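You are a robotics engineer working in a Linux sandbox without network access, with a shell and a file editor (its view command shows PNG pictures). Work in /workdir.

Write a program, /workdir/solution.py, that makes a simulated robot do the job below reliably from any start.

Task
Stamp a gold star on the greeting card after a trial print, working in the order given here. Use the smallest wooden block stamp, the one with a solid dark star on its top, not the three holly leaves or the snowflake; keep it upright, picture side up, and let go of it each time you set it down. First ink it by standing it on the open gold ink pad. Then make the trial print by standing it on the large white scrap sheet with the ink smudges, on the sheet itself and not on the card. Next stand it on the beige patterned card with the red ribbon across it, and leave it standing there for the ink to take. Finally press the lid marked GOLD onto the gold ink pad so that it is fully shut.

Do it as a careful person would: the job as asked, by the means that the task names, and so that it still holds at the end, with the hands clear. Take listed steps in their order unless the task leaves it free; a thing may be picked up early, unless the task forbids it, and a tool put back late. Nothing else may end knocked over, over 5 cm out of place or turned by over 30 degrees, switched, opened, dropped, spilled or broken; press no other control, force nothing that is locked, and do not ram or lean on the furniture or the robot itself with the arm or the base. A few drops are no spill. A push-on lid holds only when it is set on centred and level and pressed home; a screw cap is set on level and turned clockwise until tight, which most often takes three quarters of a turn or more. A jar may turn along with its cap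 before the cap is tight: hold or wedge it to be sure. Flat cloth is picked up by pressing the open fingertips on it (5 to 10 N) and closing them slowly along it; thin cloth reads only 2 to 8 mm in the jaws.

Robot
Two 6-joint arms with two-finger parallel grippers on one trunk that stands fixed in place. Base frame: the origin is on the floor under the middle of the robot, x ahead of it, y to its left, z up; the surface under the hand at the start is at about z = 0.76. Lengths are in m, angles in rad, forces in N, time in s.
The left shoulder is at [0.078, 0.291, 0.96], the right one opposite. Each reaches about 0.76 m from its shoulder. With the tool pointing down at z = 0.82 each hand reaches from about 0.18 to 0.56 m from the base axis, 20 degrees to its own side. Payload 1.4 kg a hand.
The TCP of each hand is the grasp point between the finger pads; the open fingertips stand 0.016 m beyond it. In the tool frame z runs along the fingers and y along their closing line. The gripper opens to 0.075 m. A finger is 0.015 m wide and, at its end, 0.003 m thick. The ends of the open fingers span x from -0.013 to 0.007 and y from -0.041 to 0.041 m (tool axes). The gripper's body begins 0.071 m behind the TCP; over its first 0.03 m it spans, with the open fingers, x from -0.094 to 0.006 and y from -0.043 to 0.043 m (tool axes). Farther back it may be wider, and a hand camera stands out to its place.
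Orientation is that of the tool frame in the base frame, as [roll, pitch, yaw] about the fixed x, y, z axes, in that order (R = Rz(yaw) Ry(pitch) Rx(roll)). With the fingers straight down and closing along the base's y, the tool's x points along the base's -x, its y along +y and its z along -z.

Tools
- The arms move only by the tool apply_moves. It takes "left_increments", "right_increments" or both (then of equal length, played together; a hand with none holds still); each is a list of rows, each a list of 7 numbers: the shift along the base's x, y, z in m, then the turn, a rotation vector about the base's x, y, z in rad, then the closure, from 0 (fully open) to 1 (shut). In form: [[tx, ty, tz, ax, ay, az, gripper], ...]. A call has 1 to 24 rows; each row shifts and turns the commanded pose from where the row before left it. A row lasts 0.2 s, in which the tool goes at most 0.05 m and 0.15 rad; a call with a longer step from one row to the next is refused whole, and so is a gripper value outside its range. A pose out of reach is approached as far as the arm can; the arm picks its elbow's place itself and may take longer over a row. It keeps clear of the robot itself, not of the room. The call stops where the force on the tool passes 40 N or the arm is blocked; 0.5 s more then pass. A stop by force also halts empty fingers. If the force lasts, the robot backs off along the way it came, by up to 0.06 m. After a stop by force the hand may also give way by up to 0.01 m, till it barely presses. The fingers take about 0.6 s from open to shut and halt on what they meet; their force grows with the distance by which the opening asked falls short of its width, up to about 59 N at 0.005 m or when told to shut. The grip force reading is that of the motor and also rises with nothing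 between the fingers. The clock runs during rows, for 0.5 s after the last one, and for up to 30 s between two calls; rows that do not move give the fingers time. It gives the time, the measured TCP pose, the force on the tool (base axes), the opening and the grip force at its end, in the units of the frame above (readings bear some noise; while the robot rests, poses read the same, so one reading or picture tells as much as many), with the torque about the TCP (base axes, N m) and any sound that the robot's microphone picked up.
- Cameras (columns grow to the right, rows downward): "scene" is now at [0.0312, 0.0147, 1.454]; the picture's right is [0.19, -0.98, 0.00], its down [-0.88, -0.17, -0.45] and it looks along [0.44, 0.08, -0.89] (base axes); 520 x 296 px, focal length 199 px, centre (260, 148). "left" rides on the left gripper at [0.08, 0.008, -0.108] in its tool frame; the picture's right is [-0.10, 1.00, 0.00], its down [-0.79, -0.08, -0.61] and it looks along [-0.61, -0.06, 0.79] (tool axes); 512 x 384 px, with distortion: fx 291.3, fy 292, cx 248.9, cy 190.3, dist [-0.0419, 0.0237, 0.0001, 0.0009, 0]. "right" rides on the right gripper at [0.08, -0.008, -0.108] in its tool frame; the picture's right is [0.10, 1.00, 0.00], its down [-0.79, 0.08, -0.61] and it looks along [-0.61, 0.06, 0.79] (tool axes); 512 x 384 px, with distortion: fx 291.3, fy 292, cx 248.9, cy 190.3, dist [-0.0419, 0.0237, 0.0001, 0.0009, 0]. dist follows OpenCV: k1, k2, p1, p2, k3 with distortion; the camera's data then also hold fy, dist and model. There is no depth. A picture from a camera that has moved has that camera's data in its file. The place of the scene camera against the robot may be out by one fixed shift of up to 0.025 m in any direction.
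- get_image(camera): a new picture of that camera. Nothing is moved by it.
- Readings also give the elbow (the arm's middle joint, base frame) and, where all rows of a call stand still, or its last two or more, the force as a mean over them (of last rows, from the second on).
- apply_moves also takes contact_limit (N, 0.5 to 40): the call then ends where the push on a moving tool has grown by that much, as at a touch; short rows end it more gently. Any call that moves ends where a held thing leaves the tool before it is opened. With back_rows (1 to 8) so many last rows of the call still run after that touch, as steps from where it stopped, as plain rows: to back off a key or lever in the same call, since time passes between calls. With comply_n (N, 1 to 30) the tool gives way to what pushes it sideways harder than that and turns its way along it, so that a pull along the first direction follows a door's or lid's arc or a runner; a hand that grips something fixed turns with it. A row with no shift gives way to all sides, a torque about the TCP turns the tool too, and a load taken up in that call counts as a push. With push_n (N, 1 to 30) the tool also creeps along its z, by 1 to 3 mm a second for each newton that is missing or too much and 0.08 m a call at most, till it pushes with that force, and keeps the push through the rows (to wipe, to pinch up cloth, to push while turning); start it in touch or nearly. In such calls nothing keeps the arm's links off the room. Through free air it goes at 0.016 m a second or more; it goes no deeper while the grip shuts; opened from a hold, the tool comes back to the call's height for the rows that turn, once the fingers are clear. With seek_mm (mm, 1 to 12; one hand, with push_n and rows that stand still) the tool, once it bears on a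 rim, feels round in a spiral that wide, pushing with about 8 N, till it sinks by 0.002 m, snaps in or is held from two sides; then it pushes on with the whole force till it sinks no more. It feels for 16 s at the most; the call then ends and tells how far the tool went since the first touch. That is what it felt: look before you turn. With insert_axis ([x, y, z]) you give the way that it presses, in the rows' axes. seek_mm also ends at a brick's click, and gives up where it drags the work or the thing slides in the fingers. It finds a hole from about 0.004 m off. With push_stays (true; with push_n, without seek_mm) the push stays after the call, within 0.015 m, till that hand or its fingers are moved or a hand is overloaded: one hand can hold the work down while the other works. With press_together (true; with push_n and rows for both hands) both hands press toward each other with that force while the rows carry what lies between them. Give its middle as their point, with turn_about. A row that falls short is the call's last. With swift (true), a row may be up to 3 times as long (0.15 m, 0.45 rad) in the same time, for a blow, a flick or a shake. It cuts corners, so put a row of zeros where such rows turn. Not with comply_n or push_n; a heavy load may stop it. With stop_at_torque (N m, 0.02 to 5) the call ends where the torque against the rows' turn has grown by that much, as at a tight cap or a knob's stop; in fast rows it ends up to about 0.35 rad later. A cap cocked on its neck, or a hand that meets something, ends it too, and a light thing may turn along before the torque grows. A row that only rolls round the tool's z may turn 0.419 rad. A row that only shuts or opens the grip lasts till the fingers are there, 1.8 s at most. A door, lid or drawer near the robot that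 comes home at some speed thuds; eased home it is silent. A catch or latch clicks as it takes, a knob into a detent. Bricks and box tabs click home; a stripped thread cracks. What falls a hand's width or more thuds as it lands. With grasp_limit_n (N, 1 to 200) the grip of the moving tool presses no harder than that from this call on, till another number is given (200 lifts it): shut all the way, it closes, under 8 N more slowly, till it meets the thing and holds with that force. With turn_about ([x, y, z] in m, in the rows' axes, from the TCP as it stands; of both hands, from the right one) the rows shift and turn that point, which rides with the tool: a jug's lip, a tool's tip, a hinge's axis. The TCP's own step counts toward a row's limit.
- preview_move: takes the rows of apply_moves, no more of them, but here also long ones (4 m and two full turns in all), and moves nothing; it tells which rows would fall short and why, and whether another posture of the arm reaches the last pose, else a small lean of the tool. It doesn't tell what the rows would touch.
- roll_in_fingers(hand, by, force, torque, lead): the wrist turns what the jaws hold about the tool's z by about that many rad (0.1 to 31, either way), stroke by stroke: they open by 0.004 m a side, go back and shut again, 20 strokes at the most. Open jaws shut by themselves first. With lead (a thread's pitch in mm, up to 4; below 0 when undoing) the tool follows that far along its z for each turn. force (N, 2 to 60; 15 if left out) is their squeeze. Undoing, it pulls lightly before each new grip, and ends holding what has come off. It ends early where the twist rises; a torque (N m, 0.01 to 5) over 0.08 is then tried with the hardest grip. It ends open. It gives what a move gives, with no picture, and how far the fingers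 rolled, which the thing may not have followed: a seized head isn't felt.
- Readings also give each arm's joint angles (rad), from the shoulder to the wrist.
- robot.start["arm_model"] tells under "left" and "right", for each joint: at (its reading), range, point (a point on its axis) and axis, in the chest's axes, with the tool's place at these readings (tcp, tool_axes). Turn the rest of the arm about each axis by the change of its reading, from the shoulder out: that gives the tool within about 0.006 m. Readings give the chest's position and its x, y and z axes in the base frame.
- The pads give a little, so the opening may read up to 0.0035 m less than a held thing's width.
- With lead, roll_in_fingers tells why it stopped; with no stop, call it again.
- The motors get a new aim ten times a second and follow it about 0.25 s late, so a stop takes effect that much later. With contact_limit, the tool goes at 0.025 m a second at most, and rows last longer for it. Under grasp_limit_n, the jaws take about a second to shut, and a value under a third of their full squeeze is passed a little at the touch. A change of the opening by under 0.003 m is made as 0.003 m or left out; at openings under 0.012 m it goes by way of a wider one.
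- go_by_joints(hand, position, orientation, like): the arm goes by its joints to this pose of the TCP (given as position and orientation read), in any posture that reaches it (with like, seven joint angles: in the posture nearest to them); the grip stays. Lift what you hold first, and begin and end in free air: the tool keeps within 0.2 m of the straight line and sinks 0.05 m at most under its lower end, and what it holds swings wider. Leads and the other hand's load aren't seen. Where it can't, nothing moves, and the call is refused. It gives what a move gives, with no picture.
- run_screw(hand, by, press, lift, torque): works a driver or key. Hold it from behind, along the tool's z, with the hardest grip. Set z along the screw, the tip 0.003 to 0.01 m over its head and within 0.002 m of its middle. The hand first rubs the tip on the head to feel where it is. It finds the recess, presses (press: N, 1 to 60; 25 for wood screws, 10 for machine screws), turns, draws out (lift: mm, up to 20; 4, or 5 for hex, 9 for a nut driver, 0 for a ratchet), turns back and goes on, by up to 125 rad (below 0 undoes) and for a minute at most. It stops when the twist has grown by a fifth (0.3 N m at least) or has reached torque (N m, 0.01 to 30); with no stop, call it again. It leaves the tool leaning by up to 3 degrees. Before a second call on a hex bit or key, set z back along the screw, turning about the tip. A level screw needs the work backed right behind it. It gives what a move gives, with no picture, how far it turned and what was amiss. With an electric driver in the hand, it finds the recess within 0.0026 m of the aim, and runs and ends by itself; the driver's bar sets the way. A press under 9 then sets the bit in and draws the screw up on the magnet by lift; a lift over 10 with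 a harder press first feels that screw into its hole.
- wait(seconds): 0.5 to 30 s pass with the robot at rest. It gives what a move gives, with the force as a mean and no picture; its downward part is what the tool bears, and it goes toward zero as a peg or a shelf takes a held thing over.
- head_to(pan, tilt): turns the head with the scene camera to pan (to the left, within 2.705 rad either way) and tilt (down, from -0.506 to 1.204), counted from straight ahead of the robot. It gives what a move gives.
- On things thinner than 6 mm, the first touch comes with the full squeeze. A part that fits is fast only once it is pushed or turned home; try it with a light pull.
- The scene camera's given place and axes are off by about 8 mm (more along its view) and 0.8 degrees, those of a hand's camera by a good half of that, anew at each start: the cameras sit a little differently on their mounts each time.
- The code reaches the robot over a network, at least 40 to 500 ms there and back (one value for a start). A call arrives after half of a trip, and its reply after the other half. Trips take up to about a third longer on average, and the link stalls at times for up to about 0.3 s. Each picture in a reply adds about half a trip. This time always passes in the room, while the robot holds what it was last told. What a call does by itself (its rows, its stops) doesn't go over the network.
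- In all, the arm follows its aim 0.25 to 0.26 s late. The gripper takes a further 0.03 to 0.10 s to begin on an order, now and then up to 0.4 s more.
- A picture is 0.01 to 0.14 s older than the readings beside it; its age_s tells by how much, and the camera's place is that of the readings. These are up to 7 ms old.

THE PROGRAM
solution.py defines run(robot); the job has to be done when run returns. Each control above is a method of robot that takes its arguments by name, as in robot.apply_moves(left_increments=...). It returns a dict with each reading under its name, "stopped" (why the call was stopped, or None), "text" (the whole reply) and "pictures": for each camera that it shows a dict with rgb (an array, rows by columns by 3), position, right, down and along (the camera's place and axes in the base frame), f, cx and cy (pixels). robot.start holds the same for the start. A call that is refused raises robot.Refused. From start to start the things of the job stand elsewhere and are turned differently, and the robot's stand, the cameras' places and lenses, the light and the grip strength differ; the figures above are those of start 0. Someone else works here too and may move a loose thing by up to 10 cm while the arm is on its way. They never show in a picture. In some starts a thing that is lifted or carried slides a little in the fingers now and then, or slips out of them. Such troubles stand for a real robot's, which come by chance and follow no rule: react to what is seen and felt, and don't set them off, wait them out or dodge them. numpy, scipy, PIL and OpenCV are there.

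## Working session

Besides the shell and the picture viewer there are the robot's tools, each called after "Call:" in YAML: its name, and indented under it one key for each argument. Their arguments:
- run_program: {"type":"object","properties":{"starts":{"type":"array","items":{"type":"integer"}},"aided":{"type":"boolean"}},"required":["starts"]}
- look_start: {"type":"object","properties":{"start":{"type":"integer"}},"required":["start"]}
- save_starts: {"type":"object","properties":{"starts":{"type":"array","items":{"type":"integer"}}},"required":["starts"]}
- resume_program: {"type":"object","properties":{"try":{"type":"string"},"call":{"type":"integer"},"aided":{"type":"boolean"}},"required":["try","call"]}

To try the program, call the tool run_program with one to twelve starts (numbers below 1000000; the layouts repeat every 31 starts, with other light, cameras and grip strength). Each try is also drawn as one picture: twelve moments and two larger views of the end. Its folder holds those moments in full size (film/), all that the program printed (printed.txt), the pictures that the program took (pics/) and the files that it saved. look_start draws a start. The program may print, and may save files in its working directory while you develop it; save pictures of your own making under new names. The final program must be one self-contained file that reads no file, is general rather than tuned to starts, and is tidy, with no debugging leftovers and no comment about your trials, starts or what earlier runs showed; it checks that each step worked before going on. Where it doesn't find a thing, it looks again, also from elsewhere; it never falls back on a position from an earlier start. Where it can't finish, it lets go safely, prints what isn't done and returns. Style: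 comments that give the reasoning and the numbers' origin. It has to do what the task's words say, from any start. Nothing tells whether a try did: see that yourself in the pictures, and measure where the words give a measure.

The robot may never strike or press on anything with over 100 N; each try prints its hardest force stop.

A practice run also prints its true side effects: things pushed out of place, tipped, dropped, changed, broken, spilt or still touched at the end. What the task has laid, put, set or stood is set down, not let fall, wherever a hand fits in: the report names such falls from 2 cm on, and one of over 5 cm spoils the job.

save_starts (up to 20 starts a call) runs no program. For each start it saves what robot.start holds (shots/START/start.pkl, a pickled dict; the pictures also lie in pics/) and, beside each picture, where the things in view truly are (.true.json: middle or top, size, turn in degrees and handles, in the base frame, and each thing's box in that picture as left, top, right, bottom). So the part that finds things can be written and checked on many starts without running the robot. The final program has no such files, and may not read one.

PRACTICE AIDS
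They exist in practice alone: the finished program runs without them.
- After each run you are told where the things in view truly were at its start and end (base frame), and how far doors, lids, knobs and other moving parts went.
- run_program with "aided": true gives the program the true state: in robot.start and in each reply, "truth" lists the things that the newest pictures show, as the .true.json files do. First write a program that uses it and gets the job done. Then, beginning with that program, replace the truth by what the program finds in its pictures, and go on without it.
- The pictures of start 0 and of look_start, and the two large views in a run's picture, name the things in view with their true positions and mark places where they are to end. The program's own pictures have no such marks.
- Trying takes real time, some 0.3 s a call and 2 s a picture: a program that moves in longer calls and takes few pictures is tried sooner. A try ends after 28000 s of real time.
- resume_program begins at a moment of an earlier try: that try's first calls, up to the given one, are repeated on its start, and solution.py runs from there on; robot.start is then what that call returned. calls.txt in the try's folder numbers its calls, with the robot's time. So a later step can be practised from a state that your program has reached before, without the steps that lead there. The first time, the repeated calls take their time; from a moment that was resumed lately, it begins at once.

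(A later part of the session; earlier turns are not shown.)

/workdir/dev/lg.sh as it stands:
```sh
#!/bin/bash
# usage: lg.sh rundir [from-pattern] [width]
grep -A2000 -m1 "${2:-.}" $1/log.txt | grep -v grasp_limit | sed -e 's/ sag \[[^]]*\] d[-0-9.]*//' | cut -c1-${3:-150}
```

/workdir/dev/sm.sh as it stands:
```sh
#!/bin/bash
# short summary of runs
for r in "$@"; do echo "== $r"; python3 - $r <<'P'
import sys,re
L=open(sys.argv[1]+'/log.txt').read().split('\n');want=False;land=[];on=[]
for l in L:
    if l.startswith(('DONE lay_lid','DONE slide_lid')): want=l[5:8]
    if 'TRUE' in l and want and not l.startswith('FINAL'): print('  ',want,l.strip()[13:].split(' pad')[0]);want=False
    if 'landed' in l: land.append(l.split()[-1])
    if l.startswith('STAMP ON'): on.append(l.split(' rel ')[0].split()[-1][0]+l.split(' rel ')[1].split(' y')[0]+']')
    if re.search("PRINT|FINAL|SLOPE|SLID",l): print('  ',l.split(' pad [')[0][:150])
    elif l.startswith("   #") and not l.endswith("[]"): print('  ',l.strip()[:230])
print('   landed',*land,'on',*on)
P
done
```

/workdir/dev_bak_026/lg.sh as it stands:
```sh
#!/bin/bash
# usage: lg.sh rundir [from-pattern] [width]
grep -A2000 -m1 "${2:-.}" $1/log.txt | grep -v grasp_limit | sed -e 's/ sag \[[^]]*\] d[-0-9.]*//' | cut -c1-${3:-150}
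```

Call:
run_program:
  starts: [7,12,13,14,16,17,18,19]
  aided: true

```text
start 7: the program ran to its end; ended at 311 s after 182 calls; force stops 0; side effects: none; picture: runs/038_start7/film.png
truly, at the start (base frame, m): star stamp middle [0.498, -0.097, 0.772], turned -178.0 degrees; gold ink pad middle [0.48, -0.02, 0.768], turned 90.0 degrees; scrap card sheet middle [0.404, 0.196, 0.76], turned 88.0 degrees; acetate card front middle [0.405, 0.232, 0.761], turned 43.0 degrees; embossing machine crank middle [0.525, -0.406, 0.906], turned to 0.0 degrees (shut 0.0, open 360.0); brown ink pad lid middle [0.35, -0.365, 0.773], turned 178.0 degrees; brown ink pad middle [0.35, -0.365, 0.768], turned 178.0 degrees; embossing machine roller middle [0.525, -0.545, 0.824], turned to 0.0 degrees (shut 0.0, open 360.0); embossing machine middle [0.525, -0.545, 0.849], turned 90.0 degrees; red ink pad lid middle [0.335, -0.27, 0.773], turned 92.0 degrees; red ink pad middle [0.335, -0.27, 0.768], turned 92.0 degrees; navy eraser block middle [0.357, 0.42, 0.77], turned 76.0 degrees; white foam tape roll middle [0.386, 0.431, 0.782], turned 77.0 degrees; gold border sticker middle [0.547, 0.234, 0.761], turned 108.0 degrees; gold ink pad lid middle [0.37, -0.02, 0.766], turned 90.0 degrees; grey sanding block middle [0.469, 0.42, 0.78], turned 78.0 degrees
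truly, at the end (base frame, m): star stamp middle [0.404, 0.233, 0.773], turned 167.0 degrees; gold ink pad middle [0.474, -0.021, 0.768], turned 92.0 degrees; scrap card sheet middle [0.405, 0.198, 0.76], turned 88.0 degrees; acetate card front middle [0.405, 0.232, 0.761], turned 43.0 degrees; brown ink pad lid middle [0.35, -0.365, 0.773], turned 178.0 degrees; brown ink pad middle [0.35, -0.365, 0.768], turned 178.0 degrees; white foam tape roll middle [0.386, 0.431, 0.782], turned 77.0 degrees; red ink pad lid middle [0.335, -0.27, 0.773], turned 92.0 degrees; seal press lever middle [0.398, 0.655, 0.83], turned to 24.0 degrees (shut 24.0, open 0.0); red ink pad middle [0.335, -0.27, 0.768], turned 92.0 degrees; clear plastic tray middle [0.429, 0.438, 0.775], turned 76.0 degrees; black foam stamping mat middle [0.444, 0.435, 0.77], turned 77.0 degrees; embossing machine crank middle [0.525, -0.406, 0.906], turned to 0.0 degrees (shut 0.0, open 360.0); grey sanding block middle [0.469, 0.42, 0.78], turned 78.0 degrees; seal press middle [0.402, 0.655, 0.777], turned 90.0 degrees; embossing machine roller middle [0.525, -0.545, 0.824], turned to 0.0 degrees (shut 0.0, open 360.0)
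truly, parts that move: embossing machine crank turns from 0 (shut) to 360 (open) degrees: 0 at the start, 0 to 0 on the way, 0 at the end; embossing machine roller turns from 0 (shut) to 360 (open) degrees: 0 at the start, 0 to 0 on the way, 0 at the end; seal press lever turns from 24 (shut) to 0 (open) degrees: 24 at the start, 24 to 24 on the way, 24 at the end; stamping platform lid turns from 0 (shut) to 115 (open) degrees: -0.2 at the start, -0.2 to -0.2 on the way, -0.2 at the end
Done: the stamp stands on the card and the ink pad is shut.

start 12: the program ran to its end; ended at 300 s after 159 calls; force stops 0; side effects: none; picture: runs/038_start12/film.png
truly, at the start (base frame, m): star stamp middle [0.39, -0.199, 0.772], turned 179.0 degrees; gold ink pad middle [0.511, -0.184, 0.768], turned -105.0 degrees; scrap card sheet middle [0.404, 0.096, 0.76], turned 88.0 degrees; acetate card front middle [0.405, 0.131, 0.761], turned 43.0 degrees; gold ink pad lid middle [0.37, -0.12, 0.766], turned 90.0 degrees; red ink pad lid middle [0.335, -0.37, 0.773], turned 92.0 degrees; red ink pad middle [0.335, -0.37, 0.768], turned 92.0 degrees; navy eraser block middle [0.357, 0.32, 0.77], turned 76.0 degrees; white foam tape roll middle [0.386, 0.331, 0.782], turned 77.0 degrees; gold border sticker middle [0.547, 0.134, 0.761], turned 108.0 degrees; brown ink pad lid middle [0.35, -0.465, 0.773], turned 178.0 degrees; brown ink pad middle [0.35, -0.465, 0.768], turned 178.0 degrees; gem sticker sheet middle [0.565, 0.138, 0.76], turned 108.0 degrees; grey sanding block middle [0.469, 0.32, 0.78], turned 78.0 degrees; pearl sticker sheet middle [0.551, 0.207, 0.76], turned 80.0 degrees; clear plastic tray middle [0.43, 0.337, 0.775], turned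 76.0 degrees
truly, at the end (base frame, m): star stamp middle [0.406, 0.132, 0.773], turned 153.0 degrees; gold ink pad middle [0.507, -0.185, 0.768], turned -105.0 degrees; scrap card sheet middle [0.404, 0.096, 0.76], turned 88.0 degrees; acetate card front middle [0.405, 0.132, 0.761], turned 43.0 degrees; brown ink pad lid middle [0.35, -0.465, 0.773], turned 178.0 degrees; red ink pad lid middle [0.335, -0.37, 0.773], turned 92.0 degrees; brown ink pad middle [0.35, -0.465, 0.768], turned 178.0 degrees; red ink pad middle [0.335, -0.37, 0.768], turned 92.0 degrees; seal press lever middle [0.398, 0.555, 0.83], turned to 24.0 degrees (shut 24.0, open 0.0); navy eraser block middle [0.357, 0.32, 0.77], turned 76.0 degrees; white foam tape roll middle [0.386, 0.331, 0.782], turned 77.0 degrees; seal press middle [0.402, 0.555, 0.777], turned 90.0 degrees; tag punch lever middle [0.402, 0.675, 0.835], turned to 24.0 degrees (shut 24.0, open 0.0); embossing machine crank middle [0.525, -0.506, 0.906], turned to 0.0 degrees (shut 0.0, open 360.0); clear plastic tray middle [0.43, 0.337, 0.775], turned 76.0 degrees; black foam stamping mat middle [0.445, 0.335, 0.77], turned 77.0 degrees
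truly, parts that move: seal press lever turns from 24 (shut) to 0 (open) degrees: 24 at the start, 24 to 24 on the way, 24 at the end; embossing machine crank turns from 0 (shut) to 360 (open) degrees: 0 at the start, 0 to 0 on the way, 0 at the end; stamping platform lid turns from 0 (shut) to 115 (open) degrees: -0.2 at the start, -0.2 to -0.2 on the way, -0.2 at the end; tag punch lever turns from 24 (shut) to 0 (open) degrees: 24 at the start, 24 to 24 on the way, 24 at the end
Done: the stamp stands on the card and the ink pad is shut.

start 13: the program ran to its end; ended at 263 s after 158 calls; force stops 0; side effects: none; picture: runs/038_start13/film.png
truly, at the start (base frame, m): star stamp middle [0.472, -0.213, 0.772], turned 59.0 degrees; gold ink pad middle [0.468, -0.102, 0.768], turned 103.0 degrees; scrap card sheet middle [0.404, 0.096, 0.76], turned 88.0 degrees; acetate card front middle [0.405, 0.131, 0.761], turned 43.0 degrees; brown ink pad lid middle [0.35, -0.465, 0.773], turned 178.0 degrees; brown ink pad middle [0.35, -0.465, 0.768], turned 178.0 degrees; embossing machine crank middle [0.525, -0.506, 0.906], turned to 0.0 degrees (shut 0.0, open 360.0); red ink pad lid middle [0.335, -0.37, 0.773], turned 92.0 degrees; red ink pad middle [0.335, -0.37, 0.768], turned 92.0 degrees; embossing machine roller middle [0.525, -0.645, 0.824], turned to 0.0 degrees (shut 0.0, open 360.0); embossing machine middle [0.525, -0.645, 0.849], turned 90.0 degrees; navy eraser block middle [0.357, 0.32, 0.77], turned 76.0 degrees; white foam tape roll middle [0.386, 0.331, 0.782], turned 77.0 degrees; gold ink pad lid middle [0.37, -0.12, 0.766], turned 90.0 degrees; gold border sticker middle [0.547, 0.134, 0.761], turned 108.0 degrees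; grey sanding block middle [0.469, 0.32, 0.78], turned 78.0 degrees
truly, at the end (base frame, m): star stamp middle [0.405, 0.133, 0.773], turned 154.0 degrees; gold ink pad middle [0.462, -0.104, 0.768], turned 103.0 degrees; scrap card sheet middle [0.404, 0.096, 0.76], turned 88.0 degrees; acetate card front middle [0.405, 0.131, 0.761], turned 43.0 degrees; brown ink pad lid middle [0.35, -0.465, 0.773], turned 178.0 degrees; red ink pad lid middle [0.335, -0.37, 0.773], turned 92.0 degrees; brown ink pad middle [0.35, -0.465, 0.768], turned 178.0 degrees; red ink pad middle [0.335, -0.37, 0.768], turned 92.0 degrees; seal press lever middle [0.398, 0.555, 0.83], turned to 24.0 degrees (shut 24.0, open 0.0); navy eraser block middle [0.357, 0.32, 0.77], turned 76.0 degrees; white foam tape roll middle [0.386, 0.331, 0.782], turned 77.0 degrees; seal press middle [0.402, 0.555, 0.777], turned 90.0 degrees; tag punch lever middle [0.402, 0.675, 0.835], turned to 24.0 degrees (shut 24.0, open 0.0); clear plastic tray middle [0.43, 0.337, 0.775], turned 76.0 degrees; embossing machine crank middle [0.525, -0.506, 0.906], turned to 0.0 degrees (shut 0.0, open 360.0); black foam stamping mat middle [0.445, 0.335, 0.77], turned 77.0 degrees
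truly, parts that move: embossing machine crank turns from 0 (shut) to 360 (open) degrees: 0 at the start, 0 to 0 on the way, 0 at the end; embossing machine roller turns from 0 (shut) to 360 (open) degrees: 0 at the start, 0 to 0 on the way, 0 at the end; seal press lever turns from 24 (shut) to 0 (open) degrees: 24 at the start, 24 to 24 on the way, 24 at the end; stamping platform lid turns from 0 (shut) to 115 (open) degrees: -0.2 at the start, -0.2 to -0.2 on the way, -0.2 at the end; tag punch lever turns from 24 (shut) to 0 (open) degrees: 24 at the start, 24 to 24 on the way, 24 at the end
Done: the stamp stands on the card and the ink pad is shut.

start 14: the program ran to its end; ended at 336 s after 175 calls; force stops 0; side effects: none; picture: runs/038_start14/film.png
truly, at the start (base frame, m): star stamp middle [0.445, -0.156, 0.772], turned -109.0 degrees; gold ink pad middle [0.493, -0.053, 0.768], turned -14.0 degrees; scrap card sheet middle [0.404, 0.146, 0.76], turned 88.0 degrees; acetate card front middle [0.405, 0.181, 0.761], turned 43.0 degrees; gold ink pad lid middle [0.37, -0.07, 0.766], turned 90.0 degrees; red ink pad lid middle [0.335, -0.32, 0.773], turned 92.0 degrees; red ink pad middle [0.335, -0.32, 0.768], turned 92.0 degrees; navy eraser block middle [0.357, 0.37, 0.77], turned 76.0 degrees; white foam tape roll middle [0.386, 0.381, 0.782], turned 77.0 degrees; gold border sticker middle [0.547, 0.184, 0.761], turned 108.0 degrees; grey sanding block middle [0.469, 0.37, 0.78], turned 78.0 degrees; clear plastic tray middle [0.43, 0.387, 0.775], turned 76.0 degrees; black foam stamping mat middle [0.445, 0.385, 0.77], turned 77.0 degrees; pearl sticker sheet middle [0.551, 0.257, 0.76], turned 80.0 degrees; gem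 sticker sheet middle [0.565, 0.188, 0.76], turned 108.0 degrees; stamping platform lid middle [0.57, -0.29, 0.78], turned to -0.2 degrees (shut 0.0, open 115.0)
truly, at the end (base frame, m): star stamp middle [0.404, 0.184, 0.773], turned -24.0 degrees; gold ink pad middle [0.486, -0.06, 0.768], turned -14.0 degrees; scrap card sheet middle [0.406, 0.148, 0.76], turned 88.0 degrees; acetate card front middle [0.406, 0.183, 0.761], turned 43.0 degrees; brown ink pad lid middle [0.35, -0.415, 0.773], turned 178.0 degrees; brown ink pad middle [0.35, -0.415, 0.768], turned 178.0 degrees; navy eraser block middle [0.357, 0.37, 0.77], turned 76.0 degrees; red ink pad lid middle [0.335, -0.32, 0.773], turned 92.0 degrees; white foam tape roll middle [0.386, 0.381, 0.782], turned 77.0 degrees; red ink pad middle [0.335, -0.32, 0.768], turned 92.0 degrees; seal press lever middle [0.398, 0.605, 0.83], turned to 24.0 degrees (shut 24.0, open 0.0); clear plastic tray middle [0.43, 0.387, 0.775], turned 76.0 degrees; seal press middle [0.402, 0.605, 0.777], turned 90.0 degrees; black foam stamping mat middle [0.445, 0.385, 0.77], turned 77.0 degrees; embossing machine crank middle [0.525, -0.456, 0.906], turned to 0.0 degrees (shut 0.0, open 360.0); grey sanding block middle [0.469, 0.37, 0.78], turned 78.0 degrees
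truly, parts that move: stamping platform lid turns from 0 (shut) to 115 (open) degrees: -0.2 at the start, -0.2 to -0.2 on the way, -0.2 at the end; embossing machine crank turns from 0 (shut) to 360 (open) degrees: 0 at the start, 0 to 0 on the way, 0 at the end; seal press lever turns from 24 (shut) to 0 (open) degrees: 24 at the start, 24 to 24 on the way, 24 at the end; tag punch lever turns from 24 (shut) to 0 (open) degrees: 24 at the start, 24 to 24 on the way, 24 at the end
Done: the stamp stands on the card and the ink pad is shut.

start 16: the program ran to its end; ended at 291 s after 169 calls; force stops 0; side effects: none; picture: runs/038_start16/film.png
truly, at the start (base frame, m): star stamp middle [0.357, -0.229, 0.772], turned -87.0 degrees; gold ink pad middle [0.425, -0.112, 0.768], turned 116.0 degrees; scrap card sheet middle [0.354, 0.096, 0.76], turned 88.0 degrees; acetate card front middle [0.355, 0.131, 0.761], turned 43.0 degrees; gold ink pad lid middle [0.32, -0.12, 0.766], turned 90.0 degrees; gold border sticker middle [0.497, 0.134, 0.761], turned 108.0 degrees; gem sticker sheet middle [0.515, 0.138, 0.76], turned 108.0 degrees; snowflake stamp middle [0.565, -0.2, 0.772], turned 102.0 degrees; red ink pad lid middle [0.285, -0.37, 0.773], turned 92.0 degrees; square stamp block middle [0.56, -0.115, 0.766], turned 81.0 degrees; red ink pad middle [0.285, -0.37, 0.768], turned 92.0 degrees; pearl sticker sheet middle [0.501, 0.207, 0.76], turned 80.0 degrees; navy eraser block middle [0.307, 0.32, 0.77], turned 76.0 degrees; white foam tape roll middle [0.336, 0.331, 0.782], turned 77.0 degrees; stamping platform lid middle [0.52, -0.34, 0.78], turned to -0.2 degrees (shut 0.0, open 115.0); holly stamp middle [0.54, -0.02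, 0.772], turned 90.0 degrees
truly, at the end (base frame, m): star stamp middle [0.355, 0.132, 0.773], turned -30.0 degrees; gold ink pad middle [0.423, -0.113, 0.768], turned 116.0 degrees; scrap card sheet middle [0.354, 0.096, 0.76], turned 88.0 degrees; acetate card front middle [0.355, 0.131, 0.761], turned 43.0 degrees; brown ink pad lid middle [0.3, -0.465, 0.773], turned 178.0 degrees; seal press lever middle [0.348, 0.555, 0.83], turned to 24.0 degrees (shut 24.0, open 0.0); brown ink pad middle [0.3, -0.465, 0.768], turned 178.0 degrees; red ink pad lid middle [0.285, -0.37, 0.773], turned 92.0 degrees; red ink pad middle [0.285, -0.37, 0.768], turned 92.0 degrees; white foam tape roll middle [0.336, 0.331, 0.782], turned 77.0 degrees; navy eraser block middle [0.307, 0.32, 0.77], turned 76.0 degrees; seal press middle [0.352, 0.555, 0.777], turned 90.0 degrees; embossing machine crank middle [0.475, -0.506, 0.906], turned to 0.0 degrees (shut 0.0, open 360.0); clear plastic tray middle [0.38, 0.337, 0.775], turned 76.0 degrees; tag punch lever middle [0.352, 0.675, 0.835], turned to 24.0 degrees (shut 24.0, open 0.0); black foam stamping mat middle [0.395, 0.335, 0.77], turned 77.0 degrees
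truly, parts that move: stamping platform lid turns from 0 (shut) to 115 (open) degrees: -0.2 at the start, -0.2 to -0.2 on the way, -0.2 at the end; embossing machine crank turns from 0 (shut) to 360 (open) degrees: 0 at the start, 0 to 0 on the way, 0 at the end; seal press lever turns from 24 (shut) to 0 (open) degrees: 24 at the start, 24 to 24 on the way, 24 at the end; tag punch lever turns from 24 (shut) to 0 (open) degrees: 24 at the start, 24 to 24 on the way, 24 at the end
Done: the stamp stands on the card and the ink pad is shut.

start 17: the program ran to its end; ended at 350 s after 178 calls; force stops 0; side effects: none; picture: runs/038_start17/film.png
truly, at the start (base frame, m): star stamp middle [0.392, -0.167, 0.772], turned 113.0 degrees; gold ink pad middle [0.493, -0.109, 0.768], turned 71.0 degrees; scrap card sheet middle [0.404, 0.146, 0.76], turned 88.0 degrees; acetate card front middle [0.405, 0.181, 0.761], turned 43.0 degrees; gold border sticker middle [0.547, 0.184, 0.761], turned 108.0 degrees; gold ink pad lid middle [0.37, -0.07, 0.766], turned 90.0 degrees; navy eraser block middle [0.357, 0.37, 0.77], turned 76.0 degrees; white foam tape roll middle [0.386, 0.381, 0.782], turned 77.0 degrees; gem sticker sheet middle [0.565, 0.188, 0.76], turned 108.0 degrees; pearl sticker sheet middle [0.551, 0.257, 0.76], turned 80.0 degrees; grey sanding block middle [0.469, 0.37, 0.78], turned 78.0 degrees; clear plastic tray middle [0.43, 0.387, 0.775], turned 76.0 degrees; black foam stamping mat middle [0.445, 0.385, 0.77], turned 77.0 degrees; red ink pad lid middle [0.335, -0.32, 0.773], turned 92.0 degrees; red ink pad middle [0.335, -0.32, 0.768], turned 92.0 degrees; holly stamp middle [0.59, 0.03, 0.772], turned 90.0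 degrees
truly, at the end (base frame, m): star stamp middle [0.405, 0.181, 0.773], turned 160.0 degrees; gold ink pad middle [0.485, -0.111, 0.768], turned 71.0 degrees; scrap card sheet middle [0.404, 0.147, 0.76], turned 88.0 degrees; acetate card front middle [0.405, 0.182, 0.761], turned 43.0 degrees; brown ink pad lid middle [0.35, -0.415, 0.773], turned 178.0 degrees; brown ink pad middle [0.35, -0.415, 0.768], turned 178.0 degrees; navy eraser block middle [0.357, 0.37, 0.77], turned 76.0 degrees; red ink pad lid middle [0.335, -0.32, 0.773], turned 92.0 degrees; white foam tape roll middle [0.386, 0.381, 0.782], turned 77.0 degrees; red ink pad middle [0.335, -0.32, 0.768], turned 92.0 degrees; seal press lever middle [0.398, 0.605, 0.83], turned to 24.0 degrees (shut 24.0, open 0.0); seal press middle [0.402, 0.605, 0.777], turned 90.0 degrees; clear plastic tray middle [0.43, 0.387, 0.775], turned 76.0 degrees; black foam stamping mat middle [0.445, 0.385, 0.77], turned 77.0 degrees; embossing machine crank middle [0.525, -0.456, 0.906], turned to 0.0 degrees (shut 0.0, open 360.0); grey sanding block middle [0.469, 0.37, 0.78], turned 78.0 degrees
truly, parts that move: embossing machine crank turns from 0 (shut) to 360 (open) degrees: 0 at the start, 0 to 0 on the way, 0 at the end; seal press lever turns from 24 (shut) to 0 (open) degrees: 24 at the start, 24 to 24 on the way, 24 at the end; stamping platform lid turns from 0 (shut) to 115 (open) degrees: -0.2 at the start, -0.2 to -0.2 on the way, -0.2 at the end; tag punch lever turns from 24 (shut) to 0 (open) degrees: 24 at the start, 24 to 24 on the way, 24 at the end
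Done: the stamp stands on the card and the ink pad is shut.

start 18: the program ran to its end; ended at 303 s after 169 calls; force stops 0; side effects: none; picture: runs/038_start18/film.png
truly, at the start (base frame, m): star stamp middle [0.449, -0.212, 0.772], turned 13.0 degrees; gold ink pad middle [0.508, -0.129, 0.768], turned 86.0 degrees; scrap card sheet middle [0.404, 0.096, 0.76], turned 88.0 degrees; acetate card front middle [0.405, 0.131, 0.761], turned 43.0 degrees; gold ink pad lid middle [0.37, -0.12, 0.766], turned 90.0 degrees; red ink pad lid middle [0.335, -0.37, 0.773], turned 92.0 degrees; red ink pad middle [0.335, -0.37, 0.768], turned 92.0 degrees; navy eraser block middle [0.357, 0.32, 0.77], turned 76.0 degrees; white foam tape roll middle [0.386, 0.331, 0.782], turned 77.0 degrees; grey sanding block middle [0.469, 0.32, 0.78], turned 78.0 degrees; clear plastic tray middle [0.43, 0.337, 0.775], turned 76.0 degrees; gold border sticker middle [0.547, 0.134, 0.761], turned 108.0 degrees; black foam stamping mat middle [0.445, 0.335, 0.77], turned 77.0 degrees; brown ink pad lid middle [0.35, -0.465, 0.773], turned 178.0 degrees; pearl sticker sheet middle [0.551, 0.207, 0.76], turned 80.0 degrees; gem sticker sheet middle [0.565, 0.138, 0.76], turned 108.0 degrees
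truly, at the end (base frame, m): star stamp middle [0.408, 0.132, 0.773], turned 60.0 degrees; gold ink pad middle [0.503, -0.131, 0.768], turned 86.0 degrees; scrap card sheet middle [0.404, 0.097, 0.76], turned 88.0 degrees; acetate card front middle [0.405, 0.132, 0.761], turned 43.0 degrees; brown ink pad lid middle [0.35, -0.465, 0.773], turned 178.0 degrees; red ink pad lid middle [0.335, -0.37, 0.773], turned 92.0 degrees; brown ink pad middle [0.35, -0.465, 0.768], turned 178.0 degrees; red ink pad middle [0.335, -0.37, 0.768], turned 92.0 degrees; seal press lever middle [0.398, 0.555, 0.83], turned to 24.0 degrees (shut 24.0, open 0.0); navy eraser block middle [0.357, 0.32, 0.77], turned 76.0 degrees; white foam tape roll middle [0.386, 0.331, 0.782], turned 77.0 degrees; seal press middle [0.402, 0.555, 0.777], turned 90.0 degrees; tag punch lever middle [0.402, 0.675, 0.835], turned to 24.0 degrees (shut 24.0, open 0.0); clear plastic tray middle [0.43, 0.337, 0.775], turned 76.0 degrees; embossing machine crank middle [0.525, -0.506, 0.906], turned to 0.0 degrees (shut 0.0, open 360.0); black foam stamping mat middle [0.445, 0.335, 0.77], turned 77.0 degrees
truly, parts that move: seal press lever turns from 24 (shut) to 0 (open) degrees: 24 at the start, 24 to 24 on the way, 24 at the end; embossing machine crank turns from 0 (shut) to 360 (open) degrees: 0 at the start, 0 to 0 on the way, 0 at the end; stamping platform lid turns from 0 (shut) to 115 (open) degrees: -0.2 at the start, -0.2 to -0.2 on the way, -0.2 at the end; tag punch lever turns from 24 (shut) to 0 (open) degrees: 24 at the start, 24 to 24 on the way, 24 at the end
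Done: the stamp stands on the card and the ink pad is shut.

start 19: the program ran to its end; ended at 617 s after 360 calls; force stops 0; side effects: none; picture: runs/038_start19/film.png
truly, at the start (base frame, m): star stamp middle [0.331, -0.117, 0.772], turned 58.0 degrees; gold ink pad middle [0.422, -0.089, 0.768], turned 8.0 degrees; scrap card sheet middle [0.354, 0.196, 0.76], turned 88.0 degrees; acetate card front middle [0.355, 0.232, 0.761], turned 43.0 degrees; gold ink pad lid middle [0.32, -0.02, 0.766], turned 90.0 degrees; gold border sticker middle [0.497, 0.234, 0.761], turned 108.0 degrees; red ink pad lid middle [0.285, -0.27, 0.773], turned 92.0 degrees; red ink pad middle [0.285, -0.27, 0.768], turned 92.0 degrees; gem sticker sheet middle [0.515, 0.238, 0.76], turned 108.0 degrees; holly stamp middle [0.54, 0.08, 0.772], turned 90.0 degrees; pearl sticker sheet middle [0.5, 0.308, 0.76], turned 80.0 degrees; navy eraser block middle [0.307, 0.42, 0.77], turned 76.0 degrees; white foam tape roll middle [0.336, 0.431, 0.782], turned 77.0 degrees; grey sanding block middle [0.419, 0.42, 0.78], turned 78.0 degrees; square stamp block middle [0.56, -0.015, 0.766], turned 81.0 degrees; brown ink pad lid middle [0.3, -0.365, 0.773], turned 178.0 degrees
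truly, at the end (base frame, m): star stamp middle [0.354, 0.233, 0.773], turned 75.0 degrees; gold ink pad middle [0.418, -0.092, 0.768], turned 8.0 degrees; scrap card sheet middle [0.355, 0.198, 0.76], turned 88.0 degrees; acetate card front middle [0.355, 0.232, 0.761], turned 43.0 degrees; navy eraser block middle [0.307, 0.42, 0.77], turned 76.0 degrees; white foam tape roll middle [0.336, 0.431, 0.782], turned 77.0 degrees; brown ink pad lid middle [0.3, -0.365, 0.773], turned 178.0 degrees; brown ink pad middle [0.3, -0.365, 0.768], turned 178.0 degrees; clear plastic tray middle [0.379, 0.438, 0.775], turned 76.0 degrees; black foam stamping mat middle [0.394, 0.435, 0.77], turned 77.0 degrees; seal press lever middle [0.348, 0.655, 0.83], turned to 24.0 degrees (shut 24.0, open 0.0); red ink pad lid middle [0.285, -0.27, 0.773], turned 92.0 degrees; red ink pad middle [0.285, -0.27, 0.768], turned 92.0 degrees; embossing machine crank middle [0.475, -0.406, 0.906], turned to 0.0 degrees (shut 0.0, open 360.0); grey sanding block middle [0.419, 0.42, 0.78], turned 78.0 degrees; seal press middle [0.352, 0.655, 0.777], turned 90.0 degrees
truly, parts that move: embossing machine crank turns from 0 (shut) to 360 (open) degrees: 0 at the start, 0 to 0 on the way, 0 at the end; stamping platform lid turns from 0 (shut) to 115 (open) degrees: -0.2 at the start, -0.2 to -0.2 on the way, -0.2 at the end; seal press lever turns from 24 (shut) to 0 (open) degrees: 24 at the start, 24 to 24 on the way, 24 at the end
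Beginning again: the gold ink pad keeps out of sight.
Beginning again: the right arm fell short: stopped in row 18 (right hand): the held thing left the tool; the commanded pose is now the measured one.
Beginning again: the gold ink pad keeps out of sight.
Beginning again: the right arm fell short: stopped in row 6 (right hand): the held thing left the tool; the commanded pose is now the measured one.
Beginning again: the gold ink pad keeps out of sight.
Done: the stamp stands on the card and the ink pad is shut.
```

```bash
cd /workdir && dev/sm.sh runs/038_* | grep -v "PRINT Done" | cut -c1-150
```

```text
== runs/038_start12
   lay [0. 0.] dyaw -1 tilt 0 z [0.769, 0.781]
   SLOPE 0.004 side 0.004
   sli [0. 0.] dyaw -1 tilt 0 z [0.769, 0.781]
   #146 t=275.4 {} [ 514.3 -181.1  793.8] [3.0, -0.9, 15.9] 0.0 ['heard: snap']
   FINAL TRUE lid-pad [0. 0.] dyaw -1 tilt 0 z [0.767, 0.779]
   landed 18.0 3.9 2.3 on T[-0.1 -1.4 15.5] T[-0.7 -1.1 0.1] T[0.8 0.3 1.2] T[1.0 0.1 1.2]
== runs/038_start13
   lay [0. 0.] dyaw -1 tilt 0 z [0.769, 0.781]
   SLOPE -0.000 side 0.002
   sli [0. 0.] dyaw 0 tilt 0 z [0.769, 0.781]
   #145 t=241.8 {} [470.8 -97.7 794.6] [-0.5, -0.9, 12.2] 0.0 ['heard: snap']
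   FINAL TRUE lid-pad [0. 0.] dyaw -1 tilt 0 z [0.767, 0.779]
   landed 16.1 3.4 3.6 on T[-1.0 1.0 15.7] T[-0.1 -1.1 0.1] T[0.9 2.1 1.3] T[2.0 1.7 1.1]
== runs/038_start14
   lay [0. 0.] dyaw 1 tilt 0 z [0.769, 0.781]
   SLOPE 0.036 side 0.032
   SLID
   sli [0. 0.] dyaw 1 tilt 0 z [0.769, 0.781]
   #162 t=311.7 {} [485.7 -53.8 794.4] [1.3, 2.3, 11.9] 0.0 ['heard: snap']
   FINAL TRUE lid-pad [0. 0.] dyaw 1 tilt 0 z [0.767, 0.779]
   landed 16.3 4.3 2.2 on T[0.3 1.6 15.9] T[-0.2 -0.9 0.7] T[-0.3 2.7 1.1] T[0.9 2.3 1.1]
== runs/038_start16
   lay [-0.9  0.5] dyaw 0 tilt 0 z [0.769, 0.781]
   SLOPE -0.001 side 0.004
   sli [0. 0.] dyaw 0 tilt 0 z [0.769, 0.781]
   #156 t=268.3 {} [ 430.7 -111.6  794.5] [1.3, 1.0, 17.4] 0.0 ['heard: snap']
   FINAL TRUE lid-pad [0. 0.] dyaw 0 tilt 0 z [0.767, 0.779]
   landed 17.5 3.7 2.6 on T[-0.3 0.6 15.7] T[-0.9 -0.5 0.2] T[0.5 1.5 1.3] T[0.5 1.2 1.1]
== runs/038_start17
   lay [2.5 2. ] dyaw 0 tilt 4 z [0.767, 0.787]
   SLOPE 0.042 side 0.060
   SLID
   sli [0. 0.] dyaw 1 tilt 0 z [0.769, 0.781]
   #165 t=323.2 {} [ 487.1 -107.8  794.9] [2.5, 0.2, 12.1] 0.0 ['heard: snap']
   FINAL TRUE lid-pad [0. 0.] dyaw 1 tilt 0 z [0.767, 0.779]
   landed 16.4 3.1 3.1 on T[1.5 1.1 15.7] T[0.8 0.4 0.2] T[-0.1 0.4 1.3] T[0.8 -0.0 1.1]
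== runs/038_start18
   lay [ 4.1 -0.6] dyaw 0 tilt 3 z [0.767, 0.783]
   SLOPE 0.042 side 0.003
   SLID
   sli [0. 0.] dyaw 0 tilt 0 z [0.769, 0.781]
   #156 t=279.1 {} [ 507.2 -124.3  796.3] [-3.2, -1.7, 9.7] 0.0 ['heard: snap']
   FINAL TRUE lid-pad [0. 0.] dyaw 0 tilt 0 z [0.767, 0.779]
   landed 14.3 2.8 1.5 on T[-3.2 5.0 15.9] T[-1.0 0.0 0.2] T[1.8 -1.2 1.2] T[2.8 -1.6 1.1]
== runs/038_start19
   PRINT Beginning again: the gold ink pad keeps out of sight.
   #155 t=263.4 {} [317.5 -18.8 822.3] [-1.8, -1.8, 0.3] 0.0215 ['stopped in row 18 (right hand): the held thing left the tool; the commanded pose is 
   PRINT Beginning again: the right arm fell short: stopped in row 18 (right hand): the held thing left the tool; the commanded pose is now the measur
   PRINT Beginning again: the gold ink pad keeps out of sight.
   #244 t=416.3 {} [337.9 -96.7 821.6] [-4.2, -2.8, 0.1] 0.0376 ['stopped in row 6 (right hand): the held thing left the tool; the commanded pose is n
   PRINT Beginning again: the right arm fell short: stopped in row 6 (right hand): the held thing left the tool; the commanded pose is now the measure
   PRINT Beginning again: the gold ink pad keeps out of sight.
   lay [3.3 3.8] dyaw 0 tilt 4 z [0.767, 0.787]
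   SLOPE 0.043 side 0.053
   SLID
   sli [0. 0.] dyaw 0 tilt 0 z [0.769, 0.781]
   #347 t=594.6 {} [414.8 -82.5 793.2] [1.3, 2.9, 17.5] 0.0 ['heard: snap']
   FINAL TRUE lid-pad [0. 0.] dyaw 0 tilt 0 z [0.767, 0.779]
   landed 17.9 5.0 2.2 1.4 4.4 on T[-0.8 -1.9 15.7] T[0.3 0.6 0.7] T[-0.2 1.9 1.2] T[0.7 1.7 1.0]
== runs/038_start7
   lay [2.  1.1] dyaw 0 tilt 2 z [0.768, 0.783]
   SLOPE 0.034 side 0.002
   SLID
   sli [0. 0.] dyaw 0 tilt 0 z [0.769, 0.781]
   #169 t=288.8 {} [476.3 -22.6 795. ] [0.8, -1.7, 11.2] 0.0 ['heard: snap']
   FINAL TRUE lid-pad [0. 0.] dyaw -1 tilt 0 z [0.767, 0.779]
   landed 13.3 2.8 1.7 on T[-3.9 0.3 15.9] T[0.8 0.7 0.4] T[0.2 1.5 1.4] T[0.9 1.2 1.2]
```

```bash
cd /workdir && dev/lg.sh runs/038_start19 "PLAN" 230 | head -75
```

```text
PLAN the star stamp -> the gold ink pad: right lean 0.00 take 53 set 30 fwd 0.000
 #15 r tips [419.4 -93.6 111.5] h30 MISS Card None q[0.18, 0.47] 
 #16 r tips [419.4 -93.6 111.4] h30 OK Pad [418.3 -87.4 0.0 y3.2 t0.0] q[0.99, 0.98, 0.6, 0.63, 0.94, 1.0, 0.85] 
 #18 r tips [ 326.  -113.4  109.7] h35 MISS Card None q[0.08, 0.71] 
 #19 r tips [ 326.  -113.4  109.2] h35 OK Stamp [327.7 -113.8 0.1 y53.1 t0.0] q[0.99, 0.64] 
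PLAN the star stamp -> the gold ink pad: right lean 0.00 take 53 set 30 fwd 0.000
 #23 r tips [ 327.8 -113.4   58.2] h53 OK Stamp [326.3 -115.0 0.2 y53.2 t0.0] q[0.99, 0.62] 
  closed in 0.050 off [-1.5 -1.6  1. ]
 #25 r tips [ 326.2 -114.7   31.7] h53 OK Stamp [326.3 -115.4 0.5 y53.2 t0.0] q[0.97, 0.63] 
  closed in 0.022 off [ 0.1 -0.7 -0.2]
  closed in 0.000 off [-0.4 -0.6  0.2]
 #28 r tips [ 326.2 -115.     7.9] h53 OK  load [326.0 -115.1 1.0 y53.3 t0.5] hold [ 2.2  0.  22.9] q[0.89, 0.65]
 #31 r tips [421.5 -92.9  44.7] h30 OK Pad [418.6 -87.2 0.2 y3.3 t0.3] q[1.0, 0.63, 0.59, 0.63, 0.94, 1.0, 0.91] load [421.3 -92.9 37.9 y29.8 t0.2] hold [ 2.2  0.1 22.9] q[0.86, 0.63]
  closed in 0.023 off [-2.6  5.7  0.3]
 #33 r tips [419.8 -88.1  38.1] h30 OK Pad [419.1 -86.7 1.1 y3.4 t0.3] q[1.0, 0.7, 0.57, 0.62, 0.92, 1.0, 0.9] load [419.6 -88.1 31.3 y29.6 t0.5] hold [ 2.1  0.2 22.8] q[0.85, 0.6]
  closed in 0.014 off [-0.6  1.5 -0.7]
  landed foot z 17.9
DONE set_down
   #39 t=70.9 {'seconds': 2} [420.  -86.6 852.4] [1.0, -0.5, -1.3] 0.0485 []
 #40 r tips [417.9 -88.1  76.6] h30 OK Stamp [417.3 -88.1 15.7 y29.6 t0.0] q[0.98, 0.63] 
 #41 r tips [417.9 -88.1  76.7] h30 OK Pad [417.9 -86.2 0.0 y3.3 t0.0] q[0.98, 0.92, 0.55, 0.62, 0.9, 1.0, 0.86] 
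STAMP ON the gold ink pad True rel [-0.8 -1.9 15.7 y26.3 t0.0]
DONE recover
 #43 r tips [ 340.9 -119.6  188.2] h33 MISS Card None q[0.19, 0.53] 
 #44 r tips [ 340.9 -119.6  188.2] h33 MISS Card None q[0.2, 0.55] 
 #46 r tips [ 460.9 -138.3  191.2] h22 MISS Card None q[0.4, 0.53] 
 #47 r tips [ 460.9 -138.3  191.2] h22 MISS Card None q[0.32, 0.53] 
 #49 r tips [360.   79.7 188.7] h52 OK Card [359.9 234.3 0.0 y39.1 t0.0] q[1.0, 1.0, 0.9] 
 #50 r tips [360.   79.6 189.8] h52 OK Card [360.2 233.7 0.0 y39.1 t0.0] q[1.0, 1.0, 0.9] 
 #52 r tips [270.9  76.4 180.4] h61 OK Blank [279.9 87.9 0.0 y0.0 t0.0] q[] 
 #54 r tips [420.1 -93.3 110.4] h30 OK Stamp [418.8 -89.4 15.6 y29.5 t0.0] q[0.99, 0.63] 
PLAN the star stamp -> a free place on the scrap sheet: right lean 0.15 take 30 set 60 fwd 0.000
 #58 r tips [417.8 -89.4  76.5] h30 OK Stamp [419.6 -88.7 15.7 y29.8 t0.0] q[0.98, 0.63] 
  closed in 0.050 off [ 1.7  0.7 -1. ]
 #60 r tips [419.2 -88.1  48.4] h30 OK Stamp [419.3 -88.5 16.0 y29.9 t0.0] q[0.94, 0.61] 
  closed in 0.022 off [ 0.1 -0.4 -0.5]
  closed in 0.000 off [-0.8 -0.2  0.3]
 #63 r tips [419.6 -89.6  24.1] h30 OK  load [419.8 -89.4 16.8 y29.9 t0.5] hold [ 2.7  0.1 23.2] q[0.78, 0.65]
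 #66 r tips [281.5  86.3  46.3] h60 OK Blank [279.9 97.9 0.0 y0.0 t0.0] q[] load [281.6 86.6 39.1 y60.4 t0.4] hold [ 2.7  0.1 23.1] q[0.83, 0.6]
 #68 r tips [281.1  97.1  44.9] h60 OK Blank [279.9 97.9 0.0 y0.0 t0.0] q[] load [281.2 97.4 37.7 y60.5 t0.2] hold [ 2.7  0.1 23.1] q[0.83, 0.59]
  closed in 0.038 off [-1.2  0.5  0.3]
  closed in 0.014 off [ 0.2  0.6 -0.2]
  landed foot z 5.0
DONE set_down
   #75 t=125.4 {'seconds': 2} [279.2  96.8 850.5] [0.9, 1.2, -1.8] 0.0485 []
 #76 r tips [279.1  96.7  75.4] h61 OK Stamp [280.2 98.5 0.7 y60.4 t0.0] q[0.98, 0.65] 
STAMP ON a free place on the scrap sheet True rel [0.3 0.6 0.7 y60.4 t0.0]
DONE recover
 #78 r tips [320.3 160.7 109.8] h60 OK Card [354.9 231.8 0.0 y39.1 t0.0] q[0.97, 0.93, 0.89] 
 #80 r tips [279.9  95.5 106.9] h61 OK Stamp [280.2 96.5 0.1 y60.6 t0.0] q[0.99, 0.63] 
PLAN the star stamp -> the card: left lean 0.00 take 331 set -14 fwd 0.000
 #85 l tips [358.4 226.6 112.9] h-14 OK Card [355.5 224.9 0.0 y43.3 t0.0] q[0.98, 0.81, 0.86] 
 #87 l tips [278.8  95.4 111.1] h-43 OK Stamp [281.8 85.0 0.4 y64.8 t0.0] q[0.98, 0.59] 
PLAN the star stamp -> the card: left lean 0.00 take 335 set -14 fwd 0.000
 #91 l tips [281.9  85.4  59.2] h-25 OK Stamp [284.2 87.6 0.7 y65.8 t0.0] q[0.98, 0.62] 
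  closed in 0.050 off [2.3 2.2 0.4]
 #93 l tips [283.6  89.5  30.6] h-24 OK Stamp [284.0 88.5 1.3 y65.8 t0.0] q[0.98, 0.61] 
  closed in 0.022 off [ 0.4 -1.   1.7]
  closed in 0.000 off [0.7 1.  0.7]
 #96 l tips [282.4  88.    8.3] h-25 OK  load [283.5 87.6 2.2 y65.4 t1.4] hold [ 0.8  0.  22.2] q[0.89, 0.64]
 #99 l tips [355.1 225.7  45. ] h-14 OK Card [354.4 230.7 0.0 y43.8 t0.0] q[0.93, 0.61, 0.86] load [356.1 225.4 39.3 y75.9 t0.2] hold [ 0.8 -0.  21.9] q[0.92, 0.66]
  closed in 0.037 off [-1.7  5.2 -1. ]
 #101 l tips [353.7 232.6  21.8] h-14 OK Card [355.3 231.0 0.0 y43.8 t0.0] q[0.95, 0.69, 0.84] load [354.5 232.3 15.8 y76.0 t0.2] hold [ 0.9 -0.  21.8] q[0.92, 0.58]
  closed in 0.014 off [ 0.7 -1.4 -1. ]
  landed foot z 2.2
DONE set_down
   #107 t=179.4 {'seconds': 2} [ 186.2 -459.3  987.7] [-0.6, 1.5, -0.6] 0.0485 []
 #108 l tips [355.7 230.3  79. ] h-14 OK Stamp [353.3 229.9 1.2 y75.5 t0.0] q[0.99, 0.57] 
 #109 l tips [355.7 230.2  79. ] h-14 OK Card [354.8 228.6 0.0 y43.6 t0.0] q[0.95, 0.78, 0.85] 
STAMP ON the card True rel [-0.2 1.9 1.2 y31.9 t0.0]
DONE recover
 #114 r tips [325.2 -14.6 112. ] h47 OK Lid [314.3 -18.9 0.0 y85.7 t0.0] q[1.0, 0.89, 0.75, 0.67] 
 #116 r tips [412.1 -94.1 111.6] h30 OK Pad [419.3 -88.6 0.0 y3.3 t0.0] q[0.99, 1.0, 0.59, 0.63, 0.94, 1.0, 0.87] 
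 #118 r tips [321.5 -13.3 106.7] h47 OK Lid [314.6 -18.3 0.0 y85.6 t0.0] q[1.0, 0.89, 0.74, 0.67] 
PLAN the GOLD lid -> the gold ink pad: right lean 0.00 take 86 set 3 fwd 0.000
```

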